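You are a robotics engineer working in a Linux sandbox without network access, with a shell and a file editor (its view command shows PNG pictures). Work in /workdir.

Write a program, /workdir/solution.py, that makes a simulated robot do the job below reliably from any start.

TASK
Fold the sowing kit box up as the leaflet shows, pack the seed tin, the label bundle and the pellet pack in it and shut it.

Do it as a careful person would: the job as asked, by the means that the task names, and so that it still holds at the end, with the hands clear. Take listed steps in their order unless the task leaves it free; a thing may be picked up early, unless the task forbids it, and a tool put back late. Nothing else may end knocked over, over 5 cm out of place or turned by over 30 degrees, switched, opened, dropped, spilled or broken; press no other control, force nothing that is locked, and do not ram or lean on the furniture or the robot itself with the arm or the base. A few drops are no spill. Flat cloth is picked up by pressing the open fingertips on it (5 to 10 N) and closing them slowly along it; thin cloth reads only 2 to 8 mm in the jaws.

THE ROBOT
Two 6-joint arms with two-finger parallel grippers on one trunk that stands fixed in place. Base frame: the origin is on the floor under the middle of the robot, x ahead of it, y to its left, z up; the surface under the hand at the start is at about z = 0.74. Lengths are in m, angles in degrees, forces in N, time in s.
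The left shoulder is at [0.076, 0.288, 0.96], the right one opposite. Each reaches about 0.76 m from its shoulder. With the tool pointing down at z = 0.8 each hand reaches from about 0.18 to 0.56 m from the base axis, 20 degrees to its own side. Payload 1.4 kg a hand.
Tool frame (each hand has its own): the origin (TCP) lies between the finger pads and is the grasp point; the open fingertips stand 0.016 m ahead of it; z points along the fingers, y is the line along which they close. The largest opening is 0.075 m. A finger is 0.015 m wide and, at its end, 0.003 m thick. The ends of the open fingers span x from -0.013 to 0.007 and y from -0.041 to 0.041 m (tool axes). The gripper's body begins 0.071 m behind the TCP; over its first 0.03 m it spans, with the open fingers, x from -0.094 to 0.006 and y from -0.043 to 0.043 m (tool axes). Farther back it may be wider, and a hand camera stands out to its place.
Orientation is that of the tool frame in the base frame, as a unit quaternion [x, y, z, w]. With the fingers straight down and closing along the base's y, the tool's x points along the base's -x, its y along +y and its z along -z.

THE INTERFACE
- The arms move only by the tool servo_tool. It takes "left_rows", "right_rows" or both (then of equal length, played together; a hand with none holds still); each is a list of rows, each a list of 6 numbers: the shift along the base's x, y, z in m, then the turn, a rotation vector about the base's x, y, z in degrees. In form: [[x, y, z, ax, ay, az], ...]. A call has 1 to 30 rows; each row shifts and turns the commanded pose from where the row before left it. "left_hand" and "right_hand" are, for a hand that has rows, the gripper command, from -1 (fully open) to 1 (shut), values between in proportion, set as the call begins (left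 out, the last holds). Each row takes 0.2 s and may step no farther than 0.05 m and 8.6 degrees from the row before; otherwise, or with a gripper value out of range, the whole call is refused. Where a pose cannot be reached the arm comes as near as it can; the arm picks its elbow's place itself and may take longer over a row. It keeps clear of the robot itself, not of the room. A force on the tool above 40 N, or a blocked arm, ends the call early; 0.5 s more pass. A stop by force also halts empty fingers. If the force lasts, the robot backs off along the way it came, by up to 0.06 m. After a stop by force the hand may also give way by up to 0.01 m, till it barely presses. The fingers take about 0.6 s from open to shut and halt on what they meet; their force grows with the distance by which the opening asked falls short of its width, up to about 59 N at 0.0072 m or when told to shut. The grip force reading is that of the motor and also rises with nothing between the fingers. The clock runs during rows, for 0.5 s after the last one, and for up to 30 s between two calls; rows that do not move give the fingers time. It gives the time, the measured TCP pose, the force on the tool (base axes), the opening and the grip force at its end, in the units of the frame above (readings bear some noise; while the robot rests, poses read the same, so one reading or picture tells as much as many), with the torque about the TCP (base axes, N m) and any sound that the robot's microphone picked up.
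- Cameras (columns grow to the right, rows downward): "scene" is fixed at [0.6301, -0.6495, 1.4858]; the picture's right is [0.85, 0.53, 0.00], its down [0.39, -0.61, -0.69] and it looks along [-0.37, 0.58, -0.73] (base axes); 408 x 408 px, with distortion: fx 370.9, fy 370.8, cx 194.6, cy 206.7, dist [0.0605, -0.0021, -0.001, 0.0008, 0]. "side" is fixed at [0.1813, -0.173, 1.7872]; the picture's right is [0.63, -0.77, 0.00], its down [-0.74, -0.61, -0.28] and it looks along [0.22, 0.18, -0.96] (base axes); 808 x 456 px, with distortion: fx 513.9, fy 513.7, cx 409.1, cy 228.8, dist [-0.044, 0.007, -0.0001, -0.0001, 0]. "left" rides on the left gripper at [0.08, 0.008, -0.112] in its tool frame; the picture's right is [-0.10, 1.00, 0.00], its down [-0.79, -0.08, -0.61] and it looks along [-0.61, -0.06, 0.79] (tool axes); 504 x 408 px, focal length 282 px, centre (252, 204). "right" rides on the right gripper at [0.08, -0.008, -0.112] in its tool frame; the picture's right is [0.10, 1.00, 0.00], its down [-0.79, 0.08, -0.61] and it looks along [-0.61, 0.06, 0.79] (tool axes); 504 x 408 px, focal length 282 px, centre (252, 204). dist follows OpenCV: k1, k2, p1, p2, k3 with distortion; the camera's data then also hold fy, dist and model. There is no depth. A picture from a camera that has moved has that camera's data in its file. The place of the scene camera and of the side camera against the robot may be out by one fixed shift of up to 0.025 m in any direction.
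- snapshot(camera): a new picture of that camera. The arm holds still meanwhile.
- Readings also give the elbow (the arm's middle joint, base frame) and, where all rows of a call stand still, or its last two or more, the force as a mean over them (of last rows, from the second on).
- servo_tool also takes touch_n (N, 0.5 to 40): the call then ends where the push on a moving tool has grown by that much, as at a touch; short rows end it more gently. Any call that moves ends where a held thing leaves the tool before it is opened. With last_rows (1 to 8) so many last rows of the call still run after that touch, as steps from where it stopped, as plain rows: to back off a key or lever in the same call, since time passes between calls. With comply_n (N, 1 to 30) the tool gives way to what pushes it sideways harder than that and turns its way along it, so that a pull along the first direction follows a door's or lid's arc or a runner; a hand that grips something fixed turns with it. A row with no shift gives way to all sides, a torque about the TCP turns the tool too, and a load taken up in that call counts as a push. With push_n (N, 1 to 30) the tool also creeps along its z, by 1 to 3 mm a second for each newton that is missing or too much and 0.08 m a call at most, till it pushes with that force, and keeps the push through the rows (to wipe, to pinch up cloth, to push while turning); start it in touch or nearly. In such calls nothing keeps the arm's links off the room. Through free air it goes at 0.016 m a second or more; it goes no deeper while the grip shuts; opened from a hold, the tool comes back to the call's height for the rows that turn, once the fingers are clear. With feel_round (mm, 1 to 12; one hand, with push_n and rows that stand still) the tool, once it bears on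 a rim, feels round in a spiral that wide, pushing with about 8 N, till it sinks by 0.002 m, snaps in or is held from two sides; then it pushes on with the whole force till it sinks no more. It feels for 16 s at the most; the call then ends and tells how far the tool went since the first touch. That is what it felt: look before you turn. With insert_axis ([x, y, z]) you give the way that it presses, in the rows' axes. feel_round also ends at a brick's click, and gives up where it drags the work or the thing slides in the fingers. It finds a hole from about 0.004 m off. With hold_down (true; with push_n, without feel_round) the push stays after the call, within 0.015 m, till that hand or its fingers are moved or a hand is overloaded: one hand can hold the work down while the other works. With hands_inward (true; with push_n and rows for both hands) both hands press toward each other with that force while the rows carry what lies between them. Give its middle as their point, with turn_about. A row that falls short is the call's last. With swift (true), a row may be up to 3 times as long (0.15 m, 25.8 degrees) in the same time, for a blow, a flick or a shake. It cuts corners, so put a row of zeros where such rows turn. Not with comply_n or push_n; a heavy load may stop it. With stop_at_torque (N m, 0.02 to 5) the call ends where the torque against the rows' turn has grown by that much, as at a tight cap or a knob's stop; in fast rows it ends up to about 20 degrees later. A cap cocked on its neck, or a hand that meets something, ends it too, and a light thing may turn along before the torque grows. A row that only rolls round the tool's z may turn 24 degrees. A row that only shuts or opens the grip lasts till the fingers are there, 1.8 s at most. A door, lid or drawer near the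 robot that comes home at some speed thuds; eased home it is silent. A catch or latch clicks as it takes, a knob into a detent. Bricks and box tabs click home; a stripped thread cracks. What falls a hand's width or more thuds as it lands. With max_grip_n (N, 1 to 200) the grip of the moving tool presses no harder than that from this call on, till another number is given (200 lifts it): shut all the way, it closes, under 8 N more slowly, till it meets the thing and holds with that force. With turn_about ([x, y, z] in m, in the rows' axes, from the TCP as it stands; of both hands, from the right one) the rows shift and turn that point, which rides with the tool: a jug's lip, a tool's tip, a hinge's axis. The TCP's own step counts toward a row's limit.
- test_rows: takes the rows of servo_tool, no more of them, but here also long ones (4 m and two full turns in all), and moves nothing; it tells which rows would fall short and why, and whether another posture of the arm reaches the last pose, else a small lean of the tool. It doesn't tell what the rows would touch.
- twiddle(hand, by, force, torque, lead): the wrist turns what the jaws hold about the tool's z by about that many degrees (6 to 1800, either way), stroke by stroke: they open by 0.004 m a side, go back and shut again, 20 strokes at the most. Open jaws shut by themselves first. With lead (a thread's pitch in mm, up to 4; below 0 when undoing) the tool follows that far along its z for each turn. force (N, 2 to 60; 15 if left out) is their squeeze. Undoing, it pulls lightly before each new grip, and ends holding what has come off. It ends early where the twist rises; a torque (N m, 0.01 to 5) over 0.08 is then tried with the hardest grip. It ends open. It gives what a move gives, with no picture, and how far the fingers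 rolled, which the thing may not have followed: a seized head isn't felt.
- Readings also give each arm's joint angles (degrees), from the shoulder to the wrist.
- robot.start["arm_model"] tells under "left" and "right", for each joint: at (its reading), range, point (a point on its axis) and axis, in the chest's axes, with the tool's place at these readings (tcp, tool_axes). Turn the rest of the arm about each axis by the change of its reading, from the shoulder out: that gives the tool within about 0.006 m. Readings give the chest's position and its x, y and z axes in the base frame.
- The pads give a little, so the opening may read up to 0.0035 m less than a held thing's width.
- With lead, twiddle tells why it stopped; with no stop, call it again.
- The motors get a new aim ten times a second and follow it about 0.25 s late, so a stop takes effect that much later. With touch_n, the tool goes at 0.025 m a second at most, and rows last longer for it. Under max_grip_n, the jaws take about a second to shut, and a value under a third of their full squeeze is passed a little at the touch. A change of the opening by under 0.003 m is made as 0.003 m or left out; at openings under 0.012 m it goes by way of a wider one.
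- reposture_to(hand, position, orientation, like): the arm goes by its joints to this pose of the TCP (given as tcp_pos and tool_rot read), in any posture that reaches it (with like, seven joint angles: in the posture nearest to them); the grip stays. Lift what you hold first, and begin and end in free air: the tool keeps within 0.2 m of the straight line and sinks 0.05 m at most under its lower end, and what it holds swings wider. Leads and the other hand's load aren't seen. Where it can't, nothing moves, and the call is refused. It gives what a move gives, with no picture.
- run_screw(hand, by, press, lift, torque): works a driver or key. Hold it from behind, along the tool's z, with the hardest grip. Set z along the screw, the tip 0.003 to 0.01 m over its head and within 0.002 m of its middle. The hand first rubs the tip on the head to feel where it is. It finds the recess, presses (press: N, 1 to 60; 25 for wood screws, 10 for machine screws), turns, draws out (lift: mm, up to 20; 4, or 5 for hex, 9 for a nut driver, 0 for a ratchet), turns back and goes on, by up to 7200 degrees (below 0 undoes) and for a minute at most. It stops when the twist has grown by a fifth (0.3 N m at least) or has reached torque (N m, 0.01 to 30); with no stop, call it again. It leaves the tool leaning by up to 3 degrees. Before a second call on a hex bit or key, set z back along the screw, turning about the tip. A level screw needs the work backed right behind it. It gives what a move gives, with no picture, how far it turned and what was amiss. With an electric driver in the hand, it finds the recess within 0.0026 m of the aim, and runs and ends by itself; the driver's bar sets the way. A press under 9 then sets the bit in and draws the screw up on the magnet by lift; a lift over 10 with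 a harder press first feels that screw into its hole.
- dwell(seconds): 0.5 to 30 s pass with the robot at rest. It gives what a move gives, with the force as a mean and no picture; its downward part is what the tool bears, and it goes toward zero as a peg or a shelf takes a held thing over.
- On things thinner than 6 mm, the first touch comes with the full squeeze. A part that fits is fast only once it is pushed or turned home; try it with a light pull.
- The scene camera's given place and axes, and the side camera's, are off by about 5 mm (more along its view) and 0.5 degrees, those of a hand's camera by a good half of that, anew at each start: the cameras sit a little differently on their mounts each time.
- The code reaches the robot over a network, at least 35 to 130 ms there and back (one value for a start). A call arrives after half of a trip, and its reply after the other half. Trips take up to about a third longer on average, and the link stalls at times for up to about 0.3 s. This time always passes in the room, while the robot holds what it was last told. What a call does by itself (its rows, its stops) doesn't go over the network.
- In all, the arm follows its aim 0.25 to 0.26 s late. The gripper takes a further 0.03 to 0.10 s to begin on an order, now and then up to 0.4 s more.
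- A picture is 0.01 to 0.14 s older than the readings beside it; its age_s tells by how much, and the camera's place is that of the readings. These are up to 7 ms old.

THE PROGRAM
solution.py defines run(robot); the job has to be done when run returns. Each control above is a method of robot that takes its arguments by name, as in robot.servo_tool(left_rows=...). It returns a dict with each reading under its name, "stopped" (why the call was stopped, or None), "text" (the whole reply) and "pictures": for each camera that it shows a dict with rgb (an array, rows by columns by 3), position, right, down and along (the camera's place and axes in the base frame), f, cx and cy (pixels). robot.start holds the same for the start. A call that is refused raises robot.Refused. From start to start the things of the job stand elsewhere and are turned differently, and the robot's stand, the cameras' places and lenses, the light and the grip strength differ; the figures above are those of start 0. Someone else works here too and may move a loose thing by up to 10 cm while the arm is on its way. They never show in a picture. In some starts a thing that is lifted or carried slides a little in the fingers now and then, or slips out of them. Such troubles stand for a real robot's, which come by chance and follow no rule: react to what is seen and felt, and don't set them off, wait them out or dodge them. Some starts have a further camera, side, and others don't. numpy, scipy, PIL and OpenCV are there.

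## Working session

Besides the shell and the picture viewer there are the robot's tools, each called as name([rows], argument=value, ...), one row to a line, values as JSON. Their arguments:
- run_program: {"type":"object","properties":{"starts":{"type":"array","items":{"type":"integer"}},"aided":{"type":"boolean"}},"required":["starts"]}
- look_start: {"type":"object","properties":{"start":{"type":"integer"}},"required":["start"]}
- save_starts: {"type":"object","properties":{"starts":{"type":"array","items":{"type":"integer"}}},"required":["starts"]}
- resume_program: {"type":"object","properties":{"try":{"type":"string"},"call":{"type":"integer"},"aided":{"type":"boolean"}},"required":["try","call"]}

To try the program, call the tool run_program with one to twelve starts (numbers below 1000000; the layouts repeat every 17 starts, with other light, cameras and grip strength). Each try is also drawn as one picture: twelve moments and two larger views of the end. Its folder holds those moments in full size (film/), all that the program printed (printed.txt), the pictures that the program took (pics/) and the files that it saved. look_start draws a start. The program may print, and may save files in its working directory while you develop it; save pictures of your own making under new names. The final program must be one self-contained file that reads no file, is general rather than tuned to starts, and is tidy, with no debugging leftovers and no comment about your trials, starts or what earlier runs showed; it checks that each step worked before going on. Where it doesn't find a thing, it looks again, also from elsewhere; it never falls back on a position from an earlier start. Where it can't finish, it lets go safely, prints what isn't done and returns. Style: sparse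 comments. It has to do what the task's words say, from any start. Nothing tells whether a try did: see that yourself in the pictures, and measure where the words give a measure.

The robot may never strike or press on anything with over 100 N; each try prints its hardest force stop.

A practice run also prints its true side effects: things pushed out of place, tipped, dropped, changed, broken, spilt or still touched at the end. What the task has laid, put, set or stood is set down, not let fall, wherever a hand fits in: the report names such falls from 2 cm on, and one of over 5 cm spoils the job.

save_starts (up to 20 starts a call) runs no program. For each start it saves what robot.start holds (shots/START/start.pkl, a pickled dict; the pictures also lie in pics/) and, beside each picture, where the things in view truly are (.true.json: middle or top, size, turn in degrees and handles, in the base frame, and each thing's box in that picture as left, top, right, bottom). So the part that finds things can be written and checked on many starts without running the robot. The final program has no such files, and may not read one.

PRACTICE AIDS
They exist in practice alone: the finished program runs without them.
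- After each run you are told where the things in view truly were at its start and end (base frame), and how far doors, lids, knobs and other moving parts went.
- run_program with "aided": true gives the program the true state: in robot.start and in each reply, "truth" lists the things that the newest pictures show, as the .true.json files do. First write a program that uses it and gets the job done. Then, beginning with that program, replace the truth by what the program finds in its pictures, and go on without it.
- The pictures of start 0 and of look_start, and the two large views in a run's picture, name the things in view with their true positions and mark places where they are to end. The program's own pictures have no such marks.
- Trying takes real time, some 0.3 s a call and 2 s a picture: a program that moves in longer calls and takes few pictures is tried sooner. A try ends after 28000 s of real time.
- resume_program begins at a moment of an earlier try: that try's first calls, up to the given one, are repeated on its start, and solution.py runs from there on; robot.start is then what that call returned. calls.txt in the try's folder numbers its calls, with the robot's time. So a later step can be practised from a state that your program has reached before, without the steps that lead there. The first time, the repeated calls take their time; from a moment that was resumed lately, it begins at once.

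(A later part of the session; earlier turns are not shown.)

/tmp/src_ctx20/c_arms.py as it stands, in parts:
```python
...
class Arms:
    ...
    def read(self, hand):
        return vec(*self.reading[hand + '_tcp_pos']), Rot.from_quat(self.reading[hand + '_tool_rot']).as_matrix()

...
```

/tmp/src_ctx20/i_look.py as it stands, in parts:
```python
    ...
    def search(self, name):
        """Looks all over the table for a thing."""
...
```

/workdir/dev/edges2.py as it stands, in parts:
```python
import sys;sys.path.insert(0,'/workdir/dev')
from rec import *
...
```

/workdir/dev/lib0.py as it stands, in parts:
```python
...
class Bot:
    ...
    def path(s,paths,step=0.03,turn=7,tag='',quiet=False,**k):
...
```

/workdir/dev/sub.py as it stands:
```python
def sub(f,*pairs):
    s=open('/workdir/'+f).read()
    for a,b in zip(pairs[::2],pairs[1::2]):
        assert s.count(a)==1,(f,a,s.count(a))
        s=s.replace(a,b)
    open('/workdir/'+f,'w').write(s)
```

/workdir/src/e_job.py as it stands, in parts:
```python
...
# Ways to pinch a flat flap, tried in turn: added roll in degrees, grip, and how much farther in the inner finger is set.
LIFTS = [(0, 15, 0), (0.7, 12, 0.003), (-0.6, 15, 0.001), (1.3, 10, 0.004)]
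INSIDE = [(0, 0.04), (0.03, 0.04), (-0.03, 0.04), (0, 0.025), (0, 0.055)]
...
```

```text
truly, at the end (base frame, m): sowing kit box middle [0.42, -0.042, 0.742], turned 0.0 degrees; seed tin middle [0.539, -0.292, 0.75], turned -161.0 degrees; sowing kit box inside top [0.42, -0.041, 0.743], turned 0.0 degrees; label bundle middle [0.421, -0.279, 0.749], turned 180.0 degrees; pellet pack middle [0.437, -0.358, 0.75], turned 180.0 degrees; sowing kit box left lid wing middle [0.324, 0.157, 0.746], turned to 13.9 degrees (shut 90.0, open 0.0); sowing kit box lid middle [0.419, 0.154, 0.741], turned to 0.0 degrees (shut 90.0, open 0.0); sowing kit box left front ear middle [0.315, -0.145, 0.744], turned to 0.4 degrees (shut 90.0, open 0.0); sowing kit box left side middle [0.314, -0.043, 0.744], turned to 6.4 degrees (shut 90.0, open 0.0); sowing kit box front wall middle [0.42, -0.143, 0.742], turned to 0.1 degrees (shut 90.0, open 0.0); sowing kit box left back ear middle [0.314, 0.057, 0.744], turned to 0.3 degrees (shut 90.0, open 0.0); sowing kit box wall top middle [0.42, -0.17, 0.742], turned to -0.1 degrees (shut 90.0, open 0.0); sowing kit box lid flap middle [0.418, 0.245, 0.742], turned to 0.6 degrees (shut 90.0, open 0.0); sowing kit box back wall middle [0.419, 0.058, 0.742], turned to -0.0 degrees (shut 90.0, open 0.0); sowing kit box inner wall middle [0.421, -0.197, 0.742], turned to 0.1 degrees (shut 90.0, open 0.0); sowing kit box right lid wing middle [0.514, 0.158, 0.744], turned to 6.3 degrees (shut 90.0, open 0.0)
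truly, parts that move: sowing kit box left side turns from 90 (shut) to 0 (open) degrees: -0 at the start, -1.2 to 23.9 on the way, 6.4 at the end; sowing kit box left back ear turns from 90 (shut) to 0 (open) degrees: 0 at the start, 0 to 0.4 on the way, 0.3 at the end; sowing kit box left front ear turns from 90 (shut) to 0 (open) degrees: -0 at the start, -0 to 0.8 on the way, 0.4 at the end; sowing kit box back wall turns from 90 (shut) to 0 (open) degrees: -0 at the start, -0.1 to 0.2 on the way, -0 at the end; sowing kit box left lid wing turns from 90 (shut) to 0 (open) degrees: 0 at the start, 0 to 31.3 on the way, 13.9 at the end; sowing kit box front wall turns from 90 (shut) to 0 (open) degrees: -0 at the start, -0 to 0.4 on the way, 0.1 at the end; sowing kit box wall top turns from 90 (shut) to 0 (open) degrees: -0 at the start, -0.1 to -0 on the way, -0.1 at the end; sowing kit box inner wall turns from 90 (shut) to 0 (open) degrees: 0 at the start, 0 to 0.1 on the way, 0.1 at the end

start 58: the program ran to its end; ended at 1218 s after 715 calls; force stops 0; side effects: none; picture: runs/092_start58/film.png
truly, at the start (base frame, m): sowing kit box middle [0.413, 0.3, 0.741], turned 27.0 degrees; seed tin middle [0.537, -0.134, 0.75], turned -30.0 degrees; sowing kit box inside top [0.412, 0.302, 0.743], turned 27.0 degrees; label bundle middle [0.623, -0.007, 0.749], turned 121.0 degrees; pellet pack middle [0.453, 0.057, 0.75], turned -16.0 degrees; sowing kit box left side middle [0.319, 0.252, 0.741], turned to -0.0 degrees (shut 90.0, open 0.0); sowing kit box left front ear middle [0.365, 0.161, 0.741], turned to -0.0 degrees (shut 90.0, open 0.0); sowing kit box left back ear middle [0.274, 0.342, 0.741], turned to 0.0 degrees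 (shut 90.0, open 0.0); sowing kit box front wall middle [0.459, 0.21, 0.741], turned to -0.0 degrees (shut 90.0, open 0.0); sowing kit box wall top middle [0.471, 0.186, 0.741], turned to -0.0 degrees (shut 90.0, open 0.0); sowing kit box back wall middle [0.367, 0.39, 0.741], turned to -0.0 degrees (shut 90.0, open 0.0); sowing kit box inner wall middle [0.483, 0.162, 0.741], turned to 0.0 degrees (shut 90.0, open 0.0); sowing kit box right side middle [0.507, 0.348, 0.741], turned to 0.0 degrees (shut 90.0, open 0.0); sowing kit box left lid wing middle [0.238, 0.435, 0.741], turned to 0.0 degrees (shut 90.0, open 0.0); sowing kit box right front ear middle [0.553, 0.257, 0.741], turned to -0.0 degrees (shut 90.0, open 0.0); sowing kit box lid middle [0.324, 0.475, 0.741], turned to -0.0 degrees (shut 90.0, open 0.0)
truly, at the end (base frame, m): sowing kit box middle [0.39, -0.049, 0.742], turned -5.0 degrees; seed tin middle [0.453, -0.299, 0.75], turned -79.0 degrees; sowing kit box inside top [0.39, -0.047, 0.743], turned -5.0 degrees; label bundle middle [0.623, -0.007, 0.749], turned 121.0 degrees; pellet pack middle [0.323, -0.301, 0.75], turned 1.0 degrees; sowing kit box left front ear middle [0.276, -0.142, 0.744], turned to 0.1 degrees (shut 90.0, open 0.0); sowing kit box left lid wing middle [0.312, 0.158, 0.744], turned to 9.4 degrees (shut 90.0, open 0.0); sowing kit box front wall middle [0.381, -0.149, 0.742], turned to 0.2 degrees (shut 90.0, open 0.0); sowing kit box wall top middle [0.378, -0.177, 0.742], turned to -0.1 degrees (shut 90.0, open 0.0); sowing kit box left side middle [0.284, -0.04, 0.744], turned to 5.1 degrees (shut 90.0, open 0.0); sowing kit box inner wall middle [0.376, -0.203, 0.742], turned to 0.1 degrees (shut 90.0, open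 0.0); sowing kit box lid middle [0.407, 0.147, 0.741], turned to 0.0 degrees (shut 90.0, open 0.0); sowing kit box left back ear middle [0.293, 0.06, 0.744], turned to 0.3 degrees (shut 90.0, open 0.0); sowing kit box back wall middle [0.398, 0.052, 0.742], turned to -0.0 degrees (shut 90.0, open 0.0); sowing kit box lid flap middle [0.415, 0.237, 0.742], turned to 0.5 degrees (shut 90.0, open 0.0); sowing kit box right front ear middle [0.486, -0.16, 0.744], turned to 0.0 degrees (shut 90.0, open 0.0)
truly, parts that move: sowing kit box left side turns from 90 (shut) to 0 (open) degrees: -0 at the start, -0 to 22.5 on the way, 5.1 at the end; sowing kit box left front ear turns from 90 (shut) to 0 (open) degrees: -0 at the start, -0 to 0.2 on the way, 0.1 at the end; sowing kit box left back ear turns from 90 (shut) to 0 (open) degrees: 0 at the start, 0 to 0.4 on the way, 0.3 at the end; sowing kit box front wall turns from 90 (shut) to 0 (open) degrees: -0 at the start, -0 to 0.4 on the way, 0.2 at the end; sowing kit box wall top turns from 90 (shut) to 0 (open) degrees: -0 at the start, -0.2 to -0 on the way, -0.1 at the end; sowing kit box back wall turns from 90 (shut) to 0 (open) degrees: -0 at the start, -0.2 to 0.2 on the way, -0 at the end; sowing kit box inner wall turns from 90 (shut) to 0 (open) degrees: 0 at the start, 0 to 0.2 on the way, 0.1 at the end; sowing kit box right side turns from 90 (shut) to 0 (open) degrees: 0 at the start, 0 to 21.9 on the way, 5 at the end

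start 57: the program ran to its end; ended at 1040 s after 562 calls; force stops 2, the hardest at 40 N; side effects: none; picture: runs/092_start57/film.png
truly, at the start (base frame, m): sowing kit box middle [0.45, 0.149, 0.741], turned -21.0 degrees; seed tin middle [0.719, -0.104, 0.75], turned 8.0 degrees; sowing kit box inside top [0.451, 0.15, 0.743], turned -21.0 degrees; label bundle middle [0.641, -0.238, 0.749], turned 179.0 degrees; pellet pack middle [0.483, -0.146, 0.75], turned -46.0 degrees; sowing kit box left front ear middle [0.315, 0.09, 0.741], turned to -0.0 degrees (shut 90.0, open 0.0); sowing kit box left side middle [0.351, 0.186, 0.741], turned to -0.0 degrees (shut 90.0, open 0.0); sowing kit box front wall middle [0.415, 0.054, 0.741], turned to -0.0 degrees (shut 90.0, open 0.0); sowing kit box wall top middle [0.405, 0.029, 0.741], turned to -0.0 degrees (shut 90.0, open 0.0); sowing kit box inner wall middle [0.396, 0.003, 0.741], turned to 0.0 degrees (shut 90.0, open 0.0); sowing kit box left back ear middle [0.387, 0.279, 0.741], turned to 0.0 degrees (shut 90.0, open 0.0); sowing kit box back wall middle [0.486, 0.243, 0.741], turned to -0.0 degrees (shut 90.0, open 0.0); sowing kit box right front ear middle [0.513, 0.016, 0.741], turned to -0.0 degrees (shut 90.0, open 0.0); sowing kit box right side middle [0.549, 0.111, 0.741], turned to -0.0 degrees (shut 90.0, open 0.0); sowing kit box left lid wing middle [0.431, 0.369, 0.741], turned to 0.0 degrees (shut 90.0, open 0.0); sowing kit box right back ear middle [0.584, 0.205, 0.741], turned to 0.0 degrees (shut 90.0, open 0.0)
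truly, at the end (base frame, m): sowing kit box middle [0.377, -0.037, 0.742], turned -1.0 degrees; seed tin middle [0.719, -0.104, 0.75], turned 8.0 degrees; sowing kit box inside top [0.377, -0.035, 0.743], turned -1.0 degrees; label bundle middle [0.641, -0.238, 0.749], turned 179.0 degrees; pellet pack middle [0.418, -0.299, 0.75], turned -1.0 degrees; sowing kit box left lid wing middle [0.285, 0.164, 0.745], turned to 12.6 degrees (shut 90.0, open 0.0); sowing kit box left front ear middle [0.271, -0.138, 0.746], turned to 0.1 degrees (shut 90.0, open 0.0); sowing kit box lid middle [0.38, 0.159, 0.741], turned to 0.0 degrees (shut 90.0, open 0.0); sowing kit box left side middle [0.272, -0.036, 0.746], turned to 9.6 degrees (shut 90.0, open 0.0); sowing kit box front wall middle [0.376, -0.138, 0.742], turned to 0.5 degrees (shut 90.0, open 0.0); sowing kit box wall top middle [0.375, -0.165, 0.742], turned to -0.1 degrees (shut 90.0, open 0.0); sowing kit box left back ear middle [0.273, 0.065, 0.746], turned to 0.0 degrees (shut 90.0, open 0.0); sowing kit box inner wall middle [0.375, -0.192, 0.742], turned to 0.0 degrees (shut 90.0, open 0.0); sowing kit box lid flap middle [0.381, 0.25, 0.742], turned to 0.3 degrees (shut 90.0, open 0.0); sowing kit box back wall middle [0.378, 0.064, 0.742], turned to -0.1 degrees (shut 90.0, open 0.0); sowing kit box right lid wing middle [0.475, 0.161, 0.743], turned to 4.9 degrees (shut 90.0, open 0.0)
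truly, parts that move: sowing kit box left front ear turns from 90 (shut) to 0 (open) degrees: -0 at the start, -0 to 0.4 on the way, 0.1 at the end; sowing kit box left side turns from 90 (shut) to 0 (open) degrees: -0 at the start, -0 to 27.1 on the way, 9.6 at the end; sowing kit box front wall turns from 90 (shut) to 0 (open) degrees: -0 at the start, -0 to 0.7 on the way, 0.5 at the end; sowing kit box wall top turns from 90 (shut) to 0 (open) degrees: -0 at the start, -0.2 to -0 on the way, -0.1 at the end; sowing kit box inner wall turns from 90 (shut) to 0 (open) degrees: 0 at the start, 0 to 0.2 on the way, 0 at the end; sowing kit box left back ear turns from 90 (shut) to 0 (open) degrees: 0 at the start, 0 to 0.1 on the way, 0 at the end; sowing kit box back wall turns from 90 (shut) to 0 (open) degrees: -0 at the start, -0.2 to 0.1 on the way, -0.1 at the end; sowing kit box right front ear turns from 90 (shut) to 0 (open) degrees: -0 at the start, -0 to 0.5 on the way, 0.3 at the end

start 84: the program ran to its end; ended at 1048 s after 581 calls; force stops 1, the hardest at 40 N; side effects: none; picture: runs/092_start84/film.png
truly, at the start (base frame, m): sowing kit box middle [0.342, 0.128, 0.741], turned 167.0 degrees; seed tin middle [0.546, -0.12, 0.75], turned -90.0 degrees; sowing kit box inside top [0.342, 0.126, 0.743], turned 167.0 degrees; label bundle middle [0.344, -0.275, 0.749], turned 112.0 degrees; pellet pack middle [0.564, -0.232, 0.75], turned 14.0 degrees; sowing kit box lid flap middle [0.277, -0.152, 0.741], turned to 0.0 degrees (shut 90.0, open 0.0); sowing kit box left lid wing middle [0.39, -0.088, 0.741], turned to 0.0 degrees (shut 90.0, open 0.0); sowing kit box lid middle [0.298, -0.063, 0.741], turned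 to 0.0 degrees (shut 90.0, open 0.0); sowing kit box right back ear middle [0.217, 0.054, 0.741], turned to 0.0 degrees (shut 90.0, open 0.0); sowing kit box back wall middle [0.319, 0.03, 0.741], turned to -0.0 degrees (shut 90.0, open 0.0); sowing kit box right side middle [0.239, 0.152, 0.741], turned to -0.0 degrees (shut 90.0, open 0.0); sowing kit box right lid wing middle [0.204, -0.045, 0.741], turned to 0.0 degrees (shut 90.0, open 0.0); sowing kit box left back ear middle [0.422, 0.007, 0.741], turned to 0.0 degrees (shut 90.0, open 0.0); sowing kit box right front ear middle [0.263, 0.252, 0.741], turned to -0.0 degrees (shut 90.0, open 0.0); sowing kit box left side middle [0.445, 0.104, 0.741], turned to -0.0 degrees (shut 90.0, open 0.0); sowing kit box front wall middle [0.365, 0.226, 0.741], turned to -0.0 degrees (shut 90.0, open 0.0)
truly, at the end (base frame, m): sowing kit box middle [0.387, 0.061, 0.742], turned -180.0 degrees; seed tin middle [0.454, -0.337, 0.75], turned -76.0 degrees; sowing kit box inside top [0.387, 0.059, 0.743], turned -180.0 degrees; label bundle middle [0.34, -0.317, 0.749], turned 180.0 degrees; pellet pack middle [0.355, -0.396, 0.75], turned 0.0 degrees; sowing kit box right lid wing middle [0.293, -0.139, 0.745], turned to 10.0 degrees (shut 90.0, open 0.0); sowing kit box right front ear middle [0.281, 0.163, 0.744], turned to 0.1 degrees (shut 90.0, open 0.0); sowing kit box lid middle [0.388, -0.135, 0.741], turned to 0.0 degrees (shut 90.0, open 0.0); sowing kit box right side middle [0.282, 0.06, 0.744], turned to 6.9 degrees (shut 90.0, open 0.0); sowing kit box front wall middle [0.387, 0.162, 0.742], turned to 0.0 degrees (shut 90.0, open 0.0); sowing kit box wall top middle [0.387, 0.189, 0.742], turned to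 -0.1 degrees (shut 90.0, open 0.0); sowing kit box right back ear middle [0.282, -0.04, 0.745], turned to 0.2 degrees (shut 90.0, open 0.0); sowing kit box lid flap middle [0.388, -0.226, 0.742], turned to 0.8 degrees (shut 90.0, open 0.0); sowing kit box back wall middle [0.388, -0.04, 0.742], turned to -0.0 degrees (shut 90.0, open 0.0); sowing kit box inner wall middle [0.387, 0.216, 0.742], turned to 0.1 degrees (shut 90.0, open 0.0); sowing kit box left lid wing middle [0.483, -0.138, 0.743], turned to 3.9 degrees (shut 90.0, open 0.0)
truly, parts that move: sowing kit box lid flap turns from 90 (shut) to 0 (open) degrees: 0 at the start, 0 to 0.8 on the way, 0.8 at the end; sowing kit box left lid wing turns from 90 (shut) to 0 (open) degrees: 0 at the start, 0 to 20.3 on the way, 3.9 at the end; sowing kit box lid turns from 90 (shut) to 0 (open) degrees: 0 at the start, -0.1 to 0.3 on the way, 0 at the end; sowing kit box right back ear turns from 90 (shut) to 0 (open) degrees: 0 at the start, 0 to 0.4 on the way, 0.2 at the end; sowing kit box back wall turns from 90 (shut) to 0 (open) degrees: -0 at the start, -0.3 to 0.2 on the way, -0 at the end; sowing kit box right side turns from 90 (shut) to 0 (open) degrees: -0 at the start, -0 to 23.2 on the way, 6.9 at the end; sowing kit box right lid wing turns from 90 (shut) to 0 (open) degrees: 0 at the start, 0 to 27.4 on the way, 10 at the end; sowing kit box left back ear turns from 90 (shut) to 0 (open) degrees: 0 at the start, 0 to 0.4 on the way, 0.2 at the end

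start 89: the program ran to its end; ended at 1041 s after 573 calls; force stops 1, the hardest at 40 N; side effects: none; picture: runs/092_start89/film.png
truly, at the start (base frame, m): sowing kit box middle [0.396, 0.126, 0.741], turned -4.0 degrees; seed tin middle [0.64, -0.06, 0.75], turned 154.0 degrees; sowing kit box inside top [0.396, 0.128, 0.743], turned -4.0 degrees; label bundle middle [0.54, -0.19, 0.749], turned 154.0 degrees; pellet pack middle [0.535, -0.094, 0.75], turned -54.0 degrees; sowing kit box left side middle [0.29, 0.133, 0.741], turned to -0.0 degrees (shut 90.0, open 0.0); sowing kit box left back ear middle [0.297, 0.233, 0.741], turned to 0.0 degrees (shut 90.0, open 0.0); sowing kit box back wall middle [0.402, 0.227, 0.741], turned to -0.0 degrees (shut 90.0, open 0.0); sowing kit box left front ear middle [0.283, 0.031, 0.741], turned to -0.0 degrees (shut 90.0, open 0.0); sowing kit box front wall middle [0.389, 0.026, 0.741], turned to -0.0 degrees (shut 90.0, open 0.0); sowing kit box left lid wing middle [0.314, 0.331, 0.741], turned to 0.0 degrees (shut 90.0, open 0.0); sowing kit box wall top middle [0.387, -0.002, 0.741], turned to -0.0 degrees (shut 90.0, open 0.0); sowing kit box lid middle [0.409, 0.322, 0.741], turned to 0.0 degrees (shut 90.0, open 0.0); sowing kit box right side middle [0.501, 0.119, 0.741], turned to -0.0 degrees (shut 90.0, open 0.0); sowing kit box inner wall middle [0.385, -0.029, 0.741], turned to 0.0 degrees (shut 90.0, open 0.0); sowing kit box right back ear middle [0.507, 0.219, 0.741], turned to 0.0 degrees (shut 90.0, open 0.0)
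truly, at the end (base frame, m): sowing kit box middle [0.38, -0.042, 0.742], turned 0.0 degrees; seed tin middle [0.64, -0.06, 0.75], turned 154.0 degrees; sowing kit box inside top [0.38, -0.041, 0.743], turned 0.0 degrees; label bundle middle [0.449, -0.279, 0.749], turned -180.0 degrees; pellet pack middle [0.335, -0.299, 0.75], turned -90.0 degrees; sowing kit box left lid wing middle [0.286, 0.158, 0.745], turned to 11.0 degrees (shut 90.0, open 0.0); sowing kit box left front ear middle [0.274, -0.144, 0.746], turned to 0.1 degrees (shut 90.0, open 0.0); sowing kit box left side middle [0.274, -0.042, 0.746], turned to 10.0 degrees (shut 90.0, open 0.0); sowing kit box front wall middle [0.379, -0.143, 0.742], turned to 0.3 degrees (shut 90.0, open 0.0); sowing kit box lid middle [0.381, 0.154, 0.741], turned to 0.0 degrees (shut 90.0, open 0.0); sowing kit box wall top middle [0.379, -0.17, 0.742], turned to -0.1 degrees (shut 90.0, open 0.0); sowing kit box left back ear middle [0.275, 0.059, 0.746], turned to 0.0 degrees (shut 90.0, open 0.0); sowing kit box inner wall middle [0.379, -0.197, 0.742], turned to 0.1 degrees (shut 90.0, open 0.0); sowing kit box lid flap middle [0.382, 0.245, 0.742], turned to 0.4 degrees (shut 90.0, open 0.0); sowing kit box back wall middle [0.38, 0.058, 0.742], turned to -0.1 degrees (shut 90.0, open 0.0); sowing kit box right lid wing middle [0.476, 0.156, 0.743], turned to 4.7 degrees (shut 90.0, open 0.0)
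truly, parts that move: sowing kit box left side turns from 90 (shut) to 0 (open) degrees: -0 at the start, -0 to 27.2 on the way, 10 at the end; sowing kit box left back ear turns from 90 (shut) to 0 (open) degrees: 0 at the start, 0 to 0 on the way, 0 at the end; sowing kit box back wall turns from 90 (shut) to 0 (open) degrees: -0 at the start, -0.1 to 0.2 on the way, -0.1 at the end; sowing kit box left front ear turns from 90 (shut) to 0 (open) degrees: -0 at the start, -0 to 0.2 on the way, 0.1 at the end; sowing kit box front wall turns from 90 (shut) to 0 (open) degrees: -0 at the start, -0 to 0.5 on the way, 0.3 at the end; sowing kit box left lid wing turns from 90 (shut) to 0 (open) degrees: 0 at the start, 0 to 29 on the way, 11 at the end; sowing kit box wall top turns from 90 (shut) to 0 (open) degrees: -0 at the start, -0.1 to -0 on the way, -0.1 at the end; sowing kit box lid turns from 90 (shut) to 0 (open) degrees: 0 at the start, -0.2 to 0.1 on the way, 0 at the end

start 61: the program ran to its end; ended at 1098 s after 595 calls; force stops 0; side effects: none; picture: runs/092_start61/film.png
truly, at the start (base frame, m): sowing kit box middle [0.456, 0.175, 0.741], turned 3.0 degrees; seed tin middle [0.634, -0.216, 0.75], turned -161.0 degrees; sowing kit box inside top [0.456, 0.177, 0.743], turned 3.0 degrees; label bundle middle [0.637, 0.006, 0.749], turned 128.0 degrees; pellet pack middle [0.499, -0.116, 0.75], turned -159.0 degrees; sowing kit box left side middle [0.35, 0.17, 0.741], turned to -0.0 degrees (shut 90.0, open 0.0); sowing kit box left back ear middle [0.346, 0.27, 0.741], turned to 0.0 degrees (shut 90.0, open 0.0); sowing kit box left front ear middle [0.355, 0.068, 0.741], turned to -0.0 degrees (shut 90.0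, open 0.0); sowing kit box back wall middle [0.452, 0.276, 0.741], turned to -0.0 degrees (shut 90.0, open 0.0); sowing kit box front wall middle [0.46, 0.074, 0.741], turned to -0.0 degrees (shut 90.0, open 0.0); sowing kit box left lid wing middle [0.352, 0.37, 0.741], turned to 0.0 degrees (shut 90.0, open 0.0); sowing kit box wall top middle [0.462, 0.047, 0.741], turned to -0.0 degrees (shut 90.0, open 0.0); sowing kit box inner wall middle [0.463, 0.02, 0.741], turned to 0.0 degrees (shut 90.0, open 0.0); sowing kit box lid middle [0.448, 0.371, 0.741], turned to 0.0 degrees (shut 90.0, open 0.0); sowing kit box right side middle [0.562, 0.18, 0.741], turned to -0.0 degrees (shut 90.0, open 0.0); sowing kit box right back ear middle [0.557, 0.28, 0.741], turned to 0.0 degrees (shut 90.0, open 0.0)
truly, at the end (base frame, m): sowing kit box middle [0.426, -0.042, 0.742], turned 1.0 degrees; seed tin middle [0.634, -0.216, 0.75], turned -161.0 degrees; sowing kit box inside top [0.426, -0.04, 0.743], turned 1.0 degrees; label bundle middle [0.637, 0.006, 0.749], turned 128.0 degrees; pellet pack middle [0.455, -0.298, 0.75], turned 180.0 degrees; sowing kit box left lid wing middle [0.326, 0.155, 0.745], turned to 11.4 degrees (shut 90.0, open 0.0); sowing kit box left front ear middle [0.324, -0.147, 0.745], turned to 0.2 degrees (shut 90.0, open 0.0); sowing kit box lid middle [0.421, 0.155, 0.741], turned to 0.0 degrees (shut 90.0, open 0.0); sowing kit box left side middle [0.321, -0.044, 0.745], turned to 8.6 degrees (shut 90.0, open 0.0); sowing kit box front wall middle [0.429, -0.142, 0.742], turned to 0.1 degrees (shut 90.0, open 0.0); sowing kit box left back ear middle [0.318, 0.056, 0.745], turned to 0.2 degrees (shut 90.0, open 0.0); sowing kit box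 wall top middle [0.429, -0.17, 0.742], turned to -0.1 degrees (shut 90.0, open 0.0); sowing kit box lid flap middle [0.419, 0.246, 0.742], turned to 0.3 degrees (shut 90.0, open 0.0); sowing kit box back wall middle [0.424, 0.059, 0.742], turned to -0.1 degrees (shut 90.0, open 0.0); sowing kit box inner wall middle [0.43, -0.197, 0.742], turned to 0.1 degrees (shut 90.0, open 0.0); sowing kit box right lid wing middle [0.516, 0.16, 0.743], turned to 5.7 degrees (shut 90.0, open 0.0)
truly, parts that move: sowing kit box left side turns from 90 (shut) to 0 (open) degrees: -0 at the start, -1.2 to 24.8 on the way, 8.6 at the end; sowing kit box left back ear turns from 90 (shut) to 0 (open) degrees: 0 at the start, 0 to 0.3 on the way, 0.2 at the end; sowing kit box left front ear turns from 90 (shut) to 0 (open) degrees: -0 at the start, -0 to 0.5 on the way, 0.2 at the end; sowing kit box back wall turns from 90 (shut) to 0 (open) degrees: -0 at the start, -0.2 to 0.1 on the way, -0.1 at the end; sowing kit box front wall turns from 90 (shut) to 0 (open) degrees: -0 at the start, -0 to 0.3 on the way, 0.1 at the end; sowing kit box left lid wing turns from 90 (shut) to 0 (open) degrees: 0 at the start, 0 to 28.8 on the way, 11.4 at the end; sowing kit box wall top turns from 90 (shut) to 0 (open) degrees: -0 at the start, -0.1 to -0 on the way, -0.1 at the end; sowing kit box inner wall turns from 90 (shut) to 0 (open) degrees: 0 at the start, 0 to 0.2 on the way, 0.1 at the end

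start 56: the program ran to its end; ended at 1211 s after 670 calls; force stops 3, the hardest at 40 N; side effects: none; picture: runs/092_start56/film.png
truly, at the start (base frame, m): sowing kit box middle [0.418, 0.25, 0.741], turned -11.0 degrees; seed tin middle [0.501, -0.011, 0.75], turned 158.0 degrees; sowing kit box inside top [0.418, 0.252, 0.743], turned -11.0 degrees; label bundle middle [0.571, -0.135, 0.749], turned -155.0 degrees; pellet pack middle [0.341, -0.144, 0.75], turned 63.0 degrees; sowing kit box left side middle [0.314, 0.27, 0.741], turned to -0.0 degrees (shut 90.0, open 0.0); sowing kit box left front ear middle [0.295, 0.169, 0.741], turned to -0.0 degrees (shut 90.0, open 0.0); sowing kit box front wall middle [0.399, 0.151, 0.741], turned to -0.0 degrees (shut 90.0, open 0.0); sowing kit box wall top middle [0.394, 0.124, 0.741], turned to -0.0 degrees (shut 90.0, open 0.0); sowing kit box left back ear middle [0.333, 0.368, 0.741], turned to 0.0 degrees (shut 90.0, open 0.0); sowing kit box inner wall middle [0.389, 0.098, 0.741], turned to 0.0 degrees (shut 90.0, open 0.0); sowing kit box back wall middle [0.436, 0.349, 0.741], turned to -0.0 degrees (shut 90.0, open 0.0); sowing kit box right side middle [0.521, 0.23, 0.741], turned to -0.0 degrees (shut 90.0, open 0.0); sowing kit box right front ear middle [0.502, 0.13, 0.741], turned to -0.0 degrees (shut 90.0, open 0.0); sowing kit box left lid wing middle [0.361, 0.463, 0.741], turned to 0.0 degrees (shut 90.0, open 0.0); sowing kit box right back ear middle [0.54, 0.329, 0.741], turned to 0.0 degrees (shut 90.0, open 0.0)
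truly, at the end (base frame, m): sowing kit box middle [0.387, -0.039, 0.742], turned 2.0 degrees; seed tin middle [0.414, -0.299, 0.75], turned 159.0 degrees; sowing kit box inside top [0.387, -0.037, 0.743], turned 2.0 degrees; label bundle middle [0.53, -0.279, 0.749], turned -180.0 degrees; pellet pack middle [0.318, -0.297, 0.75], turned 90.0 degrees; sowing kit box left lid wing middle [0.285, 0.157, 0.745], turned to 10.9 degrees (shut 90.0, open 0.0); sowing kit box lid middle [0.38, 0.157, 0.741], turned to 0.0 degrees (shut 90.0, open 0.0); sowing kit box left front ear middle [0.286, -0.145, 0.745], turned to 0.2 degrees (shut 90.0, open 0.0); sowing kit box left side middle [0.282, -0.043, 0.745], turned to 7.3 degrees (shut 90.0, open 0.0); sowing kit box left back ear middle [0.278, 0.057, 0.745], turned to 0.3 degrees (shut 90.0, open 0.0); sowing kit box front wall middle [0.391, -0.14, 0.742], turned to 0.0 degrees (shut 90.0, open 0.0); sowing kit box back wall middle [0.383, 0.062, 0.742], turned to -0.1 degrees (shut 90.0, open 0.0); sowing kit box lid flap middle [0.376, 0.248, 0.742], turned to 0.6 degrees (shut 90.0, open 0.0); sowing kit box wall top middle [0.392, -0.167, 0.742], turned to -0.1 degrees (shut 90.0, open 0.0); sowing kit box inner wall middle [0.393, -0.194, 0.742], turned to 0.1 degrees (shut 90.0, open 0.0); sowing kit box right lid wing middle [0.475, 0.164, 0.743], turned to 5.1 degrees (shut 90.0, open 0.0)
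truly, parts that move: sowing kit box left side turns from 90 (shut) to 0 (open) degrees: -0 at the start, -0 to 24 on the way, 7.3 at the end; sowing kit box left front ear turns from 90 (shut) to 0 (open) degrees: -0 at the start, -0 to 0.4 on the way, 0.2 at the end; sowing kit box front wall turns from 90 (shut) to 0 (open) degrees: -0 at the start, -0 to 0.7 on the way, 0 at the end; sowing kit box wall top turns from 90 (shut) to 0 (open) degrees: -0 at the start, -0.1 to -0 on the way, -0.1 at the end; sowing kit box left back ear turns from 90 (shut) to 0 (open) degrees: 0 at the start, 0 to 0.4 on the way, 0.3 at the end; sowing kit box inner wall turns from 90 (shut) to 0 (open) degrees: 0 at the start, 0 to 0.2 on the way, 0.1 at the end; sowing kit box back wall turns from 90 (shut) to 0 (open) degrees: -0 at the start, -0.2 to 0.2 on the way, -0.1 at the end; sowing kit box right side turns from 90 (shut) to 0 (open) degrees: -0 at the start, -0 to 21.6 on the way, 4.9 at the end
```

```bash
cd /workdir && cat > dev/expa.py <<'E'
import glob,re,sys,collections,numpy as np
T=[]
for d in sorted(glob.glob(f'/workdir/runs/{sys.argv[1]}_start*')):
    s=int(d.split('start')[1]);txt=open(d+'/out.txt').read();prev=collections.defaultdict(float)
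    for blk in txt.split('STEP ')[1:]:
        m=re.search(r'\nlift (.*?) (left|right) (-?1) (-?\d+) (\d+) ',blk)
        look=re.search(r'\nLOOK.*',blk)
        if m:
            name=m[1];sh=''.join(w[0] for w in name.split()).upper()
            g=lambda p:re.findall(p,blk)
            v=g(r'variant (\S+) (\S+) (\S+)')[0];r=g(r'RESULT (\S+)');near=('left' in name)!=(s%17==16)
            T.append(dict(s=s,kind=('near ' if near else 'far ')+name.split()[-1],hand=m[2][0]+m[3],lean=int(m[4]),trim=float(v[0]),grip=int(v[1]),inset=float(v[2])*1e3,past=g(r'past (\S+)'),ask=g(r'  askew (\S+)'),
              c=g(r'closed (\S+ \S+)'),sh=g(r'shut (\S+)'),r=float(r[0]) if r and r[0]!='unseen' else -9,a0=prev[sh],stop='TROUBLE' in blk))
        if look:
            for k,a in re.findall(r' ([A-Z]+)=(-?\d+)',look[0]): prev[k]=float(a)
ok=lambda t:t['r']>max(8,t['a0']+4)
for lim in (2.5,5.5,99):
  print('a0 <',lim)
  for kind in sorted({t['kind'] for t in T}):
    S=[t for t in T if t['kind']==kind and t['a0']<lim];o=f'  {kind:10s} {sum(map(ok,S))}/{len(S)} '
    for key in ('trim','grip','inset'):
        o+=f' | {key} '+' '.join(f"{v}:{sum(ok(t) for t in S if t[key]==v)}/{sum(t[key]==v for t in S)}" for v in sorted({t[key] for t in S}))
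    print(o)
for t in sorted(T,key=lambda t:t['kind']):
    if not ok(t): print(*[f'{v}' if k in('s','kind','hand') else f'{k}={",".join(v) if type(v)==list else v}' for k,v in t.items()])
print('landings',collections.Counter((t['kind'],len(t['past'])) for t in T))
for kind in sorted({t['kind'] for t in T}): print(kind,np.mean([float(t['past'][0]) for t in T if t['kind']==kind and t['past']]).round(1))
E
python dev/expa.py 092
```

```text
a0 < 2.5
  far side   19/26  | trim -0.7:5/8 0.0:3/3 0.7:8/9 1.4:3/6 | grip 10:8/12 15:11/14 | inset 0.0:9/13 4.0:10/13
  far wing   14/23  | trim -0.7:4/6 0.0:5/5 0.7:2/4 1.4:3/8 | grip 10:11/17 15:3/6 | inset 0.0:7/12 4.0:7/11
  near side  30/36  | trim -0.7:9/11 0.0:7/8 0.7:10/10 1.4:4/7 | grip 10:9/14 15:21/22 | inset 0.0:16/19 4.0:14/17
  near wing  14/17  | trim -0.7:2/2 0.0:5/6 0.7:4/5 1.4:3/4 | grip 10:10/13 15:4/4 | inset 0.0:8/9 4.0:6/8
a0 < 5.5
  far side   27/35  | trim -0.7:6/9 0.0:5/5 0.7:11/13 1.4:5/8 | grip 10:12/16 15:15/19 | inset 0.0:14/18 4.0:13/17
  far wing   34/45  | trim -0.7:8/10 0.0:12/12 0.7:6/9 1.4:8/14 | grip 10:21/29 15:13/16 | inset 0.0:14/20 4.0:20/25
  near side  54/60  | trim -0.7:16/18 0.0:16/17 0.7:16/16 1.4:6/9 | grip 10:26/31 15:28/29 | inset 0.0:25/28 4.0:29/32
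  near wing  44/48  | trim -0.7:11/11 0.0:14/15 0.7:11/13 1.4:8/9 | grip 10:23/26 15:21/22 | inset 0.0:27/28 4.0:17/20
a0 < 99
  far side   28/36  | trim -0.7:7/10 0.0:5/5 0.7:11/13 1.4:5/8 | grip 10:12/16 15:16/20 | inset 0.0:15/19 4.0:13/17
  far wing   37/48  | trim -0.7:9/11 0.0:13/13 0.7:7/10 1.4:8/14 | grip 10:23/31 15:14/17 | inset 0.0:14/20 4.0:23/28
  near side  73/81  | trim -0.7:20/22 0.0:20/21 0.7:21/21 1.4:12/17 | grip 10:34/40 15:39/41 | inset 0.0:33/37 4.0:40/44
  near wing  134/138  | trim -0.7:34/34 0.0:37/38 0.7:37/39 1.4:26/27 | grip 10:64/67 15:70/71 | inset 0.0:74/75 4.0:60/63
57 far side r-1 lean=-7 trim=0.7 grip=15 inset=4.0 past=-3.4 ask=-1.0,-1.0 c= sh= r=-9 a0=2.0 stop=True
61 far side r1 lean=-7 trim=1.4 grip=10 inset=4.0 past=-2.3 ask=-1.0,-1.0 c=45.3 7 sh=45.3 r=0.1 a0=0.0 stop=False
61 far side r1 lean=-14 trim=1.4 grip=15 inset=0.0 past=-1.0 ask=-1.0,-1.0 c=44.6 8 sh=42.1 r=0.1 a0=0.0 stop=False
69 far side r-1 lean=-14 trim=1.4 grip=10 inset=0.0 past=-1.9 ask=-1.1,-1.1 c=44.2 8 sh=44.2 r=0.0 a0=0.0 stop=False
69 far side r-1 lean=-14 trim=-0.7 grip=10 inset=4.0 past=-1.7 ask=-0.6,-0.6 c=45.9 13 sh=45.9 r=0.0 a0=0.0 stop=False
72 far side r-1 lean=-7 trim=-0.7 grip=10 inset=0.0 past=0.7 ask=-0.4,-0.4 c=44.4 1 sh=39.4 r=0.8 a0=2.0 stop=False
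81 far side r1 lean=-7 trim=0.7 grip=15 inset=4.0 past=-0.7 ask=0.7,0.7 c=46.1 13 sh=46.1 r=1.8 a0=4.0 stop=False
89 far side r-1 lean=0 trim=-0.7 grip=15 inset=0.0 past=2.5 ask=-0.2,-0.2 c=45.3 0 sh=39.6 r=0.4 a0=0.0 stop=True
56 far wing l1 lean=0 trim=1.4 grip=10 inset=4.0 past=-2.1 ask=-1.5,-0.1 c= sh= r=-9 a0=4.0 stop=True
58 far wing l1 lean=0 trim=-0.7 grip=15 inset=0.0 past=0.5 ask=-2.1,-0.2 c=37.2 12 sh=37.1 r=0.4 a0=0.0 stop=False
58 far wing l-1 lean=0 trim=0.7 grip=15 inset=4.0 past=-1.9 ask=-0.0,-0.0 c=38.2 11 sh=38.2 r=1.1 a0=0.0 stop=False
58 far wing l-1 lean=0 trim=1.4 grip=10 inset=0.0 past=-1.9 ask=-0.4,-0.4 c=39.0 16 sh=37.1 r=1.2 a0=2.0 stop=False
61 far wing l-1 lean=0 trim=1.4 grip=10 inset=4.0 past=-2.4 ask=-0.8,-0.8 c=37.3 8 sh=37.4 r=0.2 a0=0.0 stop=False
61 far wing l-1 lean=0 trim=1.4 grip=10 inset=0.0 past=-3.5 ask=-0.3,-0.3 c=37.4 11 sh=37.4 r=0.9 a0=0.0 stop=False
72 far wing l1 lean=0 trim=0.7 grip=10 inset=4.0 past=-0.3 ask=-0.5,-0.5 c=38.4 15 sh=36.5 r=0.1 a0=0.0 stop=False
72 far wing l1 lean=0 trim=-0.7 grip=15 inset=4.0 past=-0.8 ask=-0.1,-0.1 c=37.0 8 sh=36.2 r=0.2 a0=0.0 stop=False
81 far wing l-1 lean=0 trim=1.4 grip=10 inset=0.0 past=-2.3 ask=-0.8,-0.8 c= sh= r=-9 a0=0.0 stop=True
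94 far wing l1 lean=0 trim=1.4 grip=10 inset=0.0 past=-0.4 ask=-1.0,-1.0 c=36.6 6 sh=36.6 r=0.2 a0=0.0 stop=False
96 far wing l1 lean=0 trim=0.7 grip=10 inset=0.0 past=-0.8 ask=-0.3,-0.3 c= sh= r=-9 a0=4.0 stop=True
56 near side r1 lean=7 trim=1.4 grip=10 inset=0.0 past=0.7 ask=0.2,0.2 c=46.2 4 sh=44.6 r=0.1 a0=0.0 stop=False
57 near side r1 lean=-7 trim=1.4 grip=10 inset=4.0 past=-1.3 ask=-0.3,-0.3 c= sh= r=-9 a0=0.0 stop=True
61 near side r1 lean=21 trim=-0.7 grip=10 inset=0.0 past=1.5 ask=0.4,0.4 c=44.3 7 sh=44.3 r=0.1 a0=0.0 stop=False
69 near side r1 lean=7 trim=1.4 grip=10 inset=4.0 past=0.8 ask=-0.3,-0.3 c= sh= r=-9 a0=0.0 stop=True
81 near side r1 lean=21 trim=1.4 grip=15 inset=0.0 past=3.2,-2.0 ask=-0.6,-0.6 c= sh= r=-9 a0=6.0 stop=True
81 near side r-1 lean=14 trim=1.4 grip=10 inset=4.0 past=1.9 ask=-1.8,-0.4 c= sh= r=-9 a0=6.0 stop=True
84 near side l-1 lean=0 trim=-0.7 grip=15 inset=0.0 past=0.5 ask=0.7,0.7 c= sh= r=-9 a0=0.0 stop=True
96 near side r1 lean=14 trim=0.0 grip=10 inset=4.0 past=1.5 ask=0.6,0.6 c=45.4 6 sh=45.4 r=0.0 a0=0.0 stop=False
56 near wing l-1 lean=0 trim=0.0 grip=10 inset=4.0 past=0.2 ask=0.3,0.3 c= sh= r=-9 a0=0.0 stop=True
56 near wing l-1 lean=7 trim=0.7 grip=15 inset=4.0 past=-1.0 ask=0.2,0.2 c= sh= r=-9 a0=5.0 stop=True
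81 near wing l1 lean=-14 trim=0.7 grip=10 inset=4.0 past=2.7 ask=-0.1,-0.1 c=38.0 15 sh=35.7 r=0.3 a0=2.0 stop=False
89 near wing l-1 lean=7 trim=1.4 grip=10 inset=0.0 past=-1.0 ask=0.1,0.1 c=37.5 11 sh=37.5 r=0.2 a0=0.0 stop=False
landings Counter({('near wing', 1): 121, ('near side', 1): 78, ('far wing', 1): 48, ('far side', 1): 35, ('near wing', 2): 15, ('near side', 2): 3, ('near wing', 3): 2, ('far side', 2): 1})
far side -0.9
far wing -1.2
near side 0.5
near wing 0.7
```

```bash
cd /workdir && python - <<'E'
import sys;sys.path.insert(0,'/workdir/dev')
from sub import sub
sub('src/e_job.py',"LIFTS = [(0, 15, 0), (0.7, 12, 0.003), (-0.6, 15, 0.001), (1.3, 10, 0.004)]","LIFTS = [(0, 15, 0), (0.4, 15, 0.003), (-0.4, 17, 0.002), (0, 12, 0.004)]")
E
./sx 091_start77 091_start81 091_start85 091_start90 091_start96 091_start99 091_start106 091_start89 091_start94 091_start84 | cut -c1-900; grep -h -B3 "force on the tool passed" runs/092_start56/out.txt runs/092_start84/out.txt runs/092_start96/out.txt | cut -c1-110 | head -24
```

```text
=== 091_start77
lift left lid wing 2@576; <DONE> 
=== 091_start81
lift right side 2@132; push left side upright 2@438; lift left lid wing 2@545; lift left lid wing 3@561; lift right lid wing 2@595; <   surprise left back ear 94 -60 -25> turn left back ear in 2@731; <REACH no way to carry label bundle to box> pack label bundle 2@872; pack label bundle 3@889; pack label bundle 4@908; pack label bundle 5@927; pack label bundle 6@944; <DONE> 
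=== 091_start85
turn left back ear in 2@304; <DONE> 
=== 091_start90
push right side upright 2@510; <DONE> 
=== 091_start96
find seed tin 2@106; push left side upright 2@448; push right side upright 2@470; lift left lid wing 2@567; lift left lid wing 3@584; <REACH no way to reach left lid wing> lift left lid wing 4@599; <REACH no way to reach left lid wing> lift left lid wing 5@615; <TROUBLE stopped in row 3 (left hand): force on tool passed its> lift left lid wing 6@632; lift right lid wing 2@668; <REACH no way to reach right lid wing with both hands> lift right lid wing 3@751; fold right lid wing in 2@768; find seed tin 3@884; <DONE> 
=== 091_start99
turn left back ear in 2@431; turn left back ear in 3@449; turn left back ear in 4@468; turn left back ear in 5@487; <TROUBLE pellet pack is not in jaws> pack pellet pack 2@995; shut lid 2@1062; <DONE> 
=== 091_start106
lift left lid wing 2@524; lift left lid wing 3@541; <DONE> 
=== 091_start89
<   surprise left side 82 92 1675> lift left lid wing 2@523; <   surprise back wall 35 32 1237> pack label bundle 2@794; <TROUBLE label bundle is not in jaws> pack label bundle 3@815; <TROUBLE label bundle is not in jaws> pack label bundle 4@837; <TROUBLE label bundle is not in jaws> pack label bundle 5@857; <TROUBLE label bundle is not in jaws> pack label bundle 6@892; <STOPPED> 
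=== 091_start94
lift left lid wing 2@558; lift left lid wing 3@592; lift left lid wing 4@609; lift left lid wing 5@627; lift left lid wing 6@644; <TROUBLE stopped in row 4 (left hand): force on tool passed its> <STOPPED> 
=== 091_start84
<TROUBLE stopped in row 5 (right hand): force on tool passed it> lift left lid wing 2@522; lift lid 2@680; lift lid 3@702; lift lid 4@722; lift lid 5@742; lift lid 6@764; <STOPPED> 
  past 0.2
  askew 0.3
  askew 0.3
#178 L[-95 210 2] w51 f[-1 -0 -1]  box 386 -37 0.0 stopped in row 2 (left hand): the force on the tool passed 
TROUBLE stopped in row 2 (left hand): the force on the tool passed its limit at 40 N (the readings are from af
--
  past -1.0
  askew 0.2
  askew 0.2
#308 L[-96 215 4] w50 f[1 0 -0]  box 380 -36 0.2 stopped in row 2 (left hand): the force on the tool passed it
TROUBLE stopped in row 2 (left hand): the force on the tool passed its limit at 40 N (the readings are from af
--
  askew -1.5
#513 L[95 207 0] w56 f[-2 0 -20] 
  askew -0.1
#514 L[95 211 6] w43 f[-2 0 -1] RLW=5 box 389 -40 -1.0 stopped in row 4 (left hand): the force on the tool pas
TROUBLE stopped in row 4 (left hand): the force on the tool passed its limit at 40 N (the readings are from af
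--
  past 0.5
  askew 0.7
  askew 0.7
#150 L[109 -2 4] w44 f[-0 -1 0] FW=1 RS=1 box 381 61 179.1 stopped in row 4 (left hand): the force on the tool
TROUBLE stopped in row 4 (left hand): the force on the tool passed its limit at 40 N (the readings are from af
--
```

```bash
cd /workdir && ./ss 091_start81 | sed -n '/STEP pack the label bundle 1/,/STEP pack the pellet/p' | sed 's/FW=90.*RBE=[0-9?()+-]*//' | cut -c1-140; ./seg 091_start99 412 468 | grep -vE "^#[0-9]+ [LR]\[[-0-9 ]* [12][0-9][0-9]\] w0 f\[[-0-9 ]*\] *$" | cut -c1-165 | head -64
```

```text
STEP pack the label bundle 1
REACH no way to carry the label bundle to the box
tow right [9 -6 -2] [-0.00 -0.00 1.00]
LOOK #872 t1620 cpu1.0 box 417 -37 0.7 err -1.0 4.4 -0.2  RLW=103(+4)
STEP pack the label bundle 2
INSPECT #875 t1627 cpu0.1 box 417 -37 0.7 err -1.0 4.4 -0.2  RLW=103(+4) ed tin[-1
pull label bundle right [-0.78 0.09 0.62] [756 -178 754] [-68 73 0]
INSPECT #885 t1647 cpu0.1 box 417 -37 0.7 err -1.0 4.4 -0.2  RLW=103(+4) ed tin[-1
LOOK #889 t1653 cpu0.9 box 417 -37 0.8 err -1.0 4.5 -0.1  RLW=103(+4)
STEP pack the label bundle 3
INSPECT #892 t1660 cpu0.1 box 417 -37 0.8 err -1.0 4.5 -0.1  RLW=103(+4) ed tin[-1
pull label bundle right [-0.65 -0.45 0.62] [734 -96 754] [-26 -97 0]
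INSPECT #904 t1690 cpu0.1 box 417 -37 0.8 err -1.0 4.5 -0.1  RLW=103(+4) ed tin[-1
LOOK #908 t1696 cpu0.9 box 417 -37 0.8 err -1.3 4.4 -0.1  RLW=103(+4) bundle[8 3]1
STEP pack the label bundle 4
INSPECT #911 t1703 cpu0.1 box 417 -37 0.8 err -1.3 4.4 -0.1  RLW=103(+4) ed tin[-1
pull label bundle right [-0.65 -0.44 0.62] [754 -165 754] [-69 72 0]
INSPECT #923 t1733 cpu0.1 box 417 -37 0.8 err -1.3 4.4 -0.1  RLW=103(+4) ed tin[-1
LOOK #927 t1739 cpu0.9 box 417 -36 0.8 err -1.0 4.8 -0.0  RLW=103(+4) bundle[8 2]-0
STEP pack the label bundle 5
INSPECT #930 t1746 cpu0.1 box 417 -36 0.8 err -1.0 4.8 -0.0  RLW=103(+4) ed tin[-1
pull label bundle right [-0.85 -0.02 0.53] [735 -54 754] [-99 15 0]
INSPECT #940 t1769 cpu0.1 box 417 -36 0.8 err -1.0 4.8 -0.0  RLW=103(+4) ed tin[-1
LOOK #944 t1775 cpu1.0 box 417 -37 0.7 err -1.3 4.2 -0.1  RLW=103(+4) bundle[7 1]0
STEP pack the label bundle 6
carry label bundle 5.2 right [-0.45 -0.46 0.77] to [421 10 743] 181
HOVER #948 t1782 cpu0.1 box 417 -37 0.7 err -1.3 4.2 -0.1  RLW=103(+4) ed tin[-1 3
  held 20.0
LOOK #972 t1820 cpu1.1 box 416 -35 1.0 err -0.8 5.5 0.1  RLW=103(+4) bundle[10 4]-
STEP pack the pellet pack 1
#414 reposture left [-0.1 1.4 -0.8] None
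#416 L[1 250 75] w0 f[0 0 0]  box 410 -51 -7.1
#417 L[4 251 14] w0 f[0 -1 -1]
#418 L[3 251 3] w0 f[1 0 -2]
#419 L[3 251 2] w0 f[2 0 -6]
#420 R[-37 -17 77] w0 f[0 0 -1]  box 410 -51 -7.0
#421 R[-34 -16 16] w0 f[0 1 -1]
#422 R[-36 -16 14] w0 f[0 0 0]
#423 R[-38 -19 4] w0 f[0 0 -4]
#424 R[-37 -20 3] w0 f[0 -1 -8]
#425 L[-13 255 2] w0 f[-4 0 -7] R[-44 -19 4] w0 f[-3 2 -7]  box 388 -41 -1.0
#426 L[-15 254 2] w0 f[-6 0 -6] R[-45 -20 4] w0 f[-3 1 -7]  box 382 -39 -0.9
#427 L[-16 254 71] w0 f[-2 0 2] R[-44 -21 73] w0 f[-2 -1 0]
LOOK #431 t811 cpu0.9 box 384 -40 -0.5 err 1.6 -1.3 0.3 IW=18 LS=92 LFE=81 LBE=-33 RS=83 RFE=81 RBE=-43
STEP turn the left back ear in 2
left back ear left 90.0 0.0 210.0 0.0 hold right [0.0 -100.0 3.0] [-0.00 -0.67 0.74]
   contact [13 34 40 40 41 47 47 47 44] [5 9 16 21 18 28 32 30 25]
#433 R[12 -98 78] w0 f[0 0 -1]
#434 R[13 -99 18] w0 f[0 0 0]
#435 R[8 -99 13] w0 f[-1 0 -1]
#436 R[7 -102 5] w0 f[0 1 -4]
#437 R[7 -105 1] w0 f[2 -2 -18]
#439 L[-121 97 71] w0 f[0 1 0]
#440 L[-122 97 51] w0 f[-1 -1 -1]  left hand out of reach, approached as far as the arm can: row 2 (row 2: the arm would meet the robot's body; short by 0.005 m and 
#441 L[-108 107 51] w0 f[0 0 0] R[7 -104 1] w0 f[2 -2 -17] | err 0 4 [-1 -1 -31] ff [0.1 0.1 0] felt [8.6 0 -24.6]
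#442 L[-108 107 51] w0 f[0 0 1] R[2 -103 1] w0 f[-5 0 -16] | err 0 5 [-6 0 -31] slid [-5 2 0] ff [0.1 0.1 0] felt [8.5 0 -24.6]
#443 dwell
#444 L[-57 118 101] w0 f[0 0 1]  box 382 -39 -0.8
#445 R[4 -103 76] w0 f[0 0 1]
#446 R[-110 -130 243] w0 f[-1 0 -1]  box 382 -39 -0.7
LOOK #449 t871 cpu1.2 box 383 -39 -0.5 err 0.7 -0.1 0.3 IW=18 LS=92 LFE=81 LBE=-33 RS=83 RFE=81 RBE=-43
STEP turn the left back ear in 3
left back ear left 90.0 0.0 210.0 0.0 hold right [-0.0 -100.0 3.0] [-0.00 -0.67 0.74]
   contact [14 34 40 40 41 47 47 47 44] [5 9 17 21 18 28 32 30 25]
#450 L[-23 420 269] w0 f[0 1 0]  box 382 -39 -0.9
#451 reposture left [0.0 -0.3 -0.8] None
#452 R[9 -98 80] w0 f[3 0 0]  box 382 -39 -0.8
#453 R[10 -99 18] w0 f[1 0 -1]
#454 R[9 -98 14] w0 f[0 0 0]
#455 R[7 -100 5] w0 f[2 0 -2]
#456 R[7 -103 1] w0 f[1 -2 -18]  box 382 -39 -0.7
#458 L[-122 99 70] w0 f[0 -1 0]
#459 L[-123 98 51] w0 f[0 0 0]  left hand out of reach, approached as far as the arm can: row 2 (row 2: the arm would meet the robot's body; short by 0.007 m and 0.0
#460 L[-110 107 50] w0 f[1 -1 -1] R[7 -103 2] w0 f[1 -1 -18] | err 0 4 [-1 -1 -31] ff [0.1 0.1 0] felt [8.7 -0.1 -24.8]
#461 L[-110 107 50] w0 f[-1 0 0] R[4 -103 2] w0 f[-3 -1 -17] | err 0 5 [-3 0 -31] slid [-3 1 0] ff [0.1 0.1 0] felt [8.7 -0.1 -24.9]
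#462 dwell
#463 L[-57 119 103] w0 f[0 0 1]  box 381 -39 -0.7
#464 R[6 -101 75] w0 f[0 0 1]  box 381 -40 -0.8
#465 R[-93 -102 257] w0 f[0 0 1]  box 381 -40 -0.7
#467 L[-81 139 264] w0 f[-1 0 0]  box 381 -40 -0.9
LOOK #468 t933 cpu1.2 box 382 -40 -0.5 err 1.1 -0.1 0.4 IW=18 LS=92 LFE=81 LBE=-33(+2) RS=83 RFE=81 RBE=-43
STEP turn the left back ear in 4
left back ear left 315.0 0.0 210.0 0.0 hold right [-0.0 -100.0 3.0] [-0.00 -0.67 0.74]
   contact [16 34 40 40 41 47 47 47 44] [5 10 17 21 18 28 32 30 25]
```

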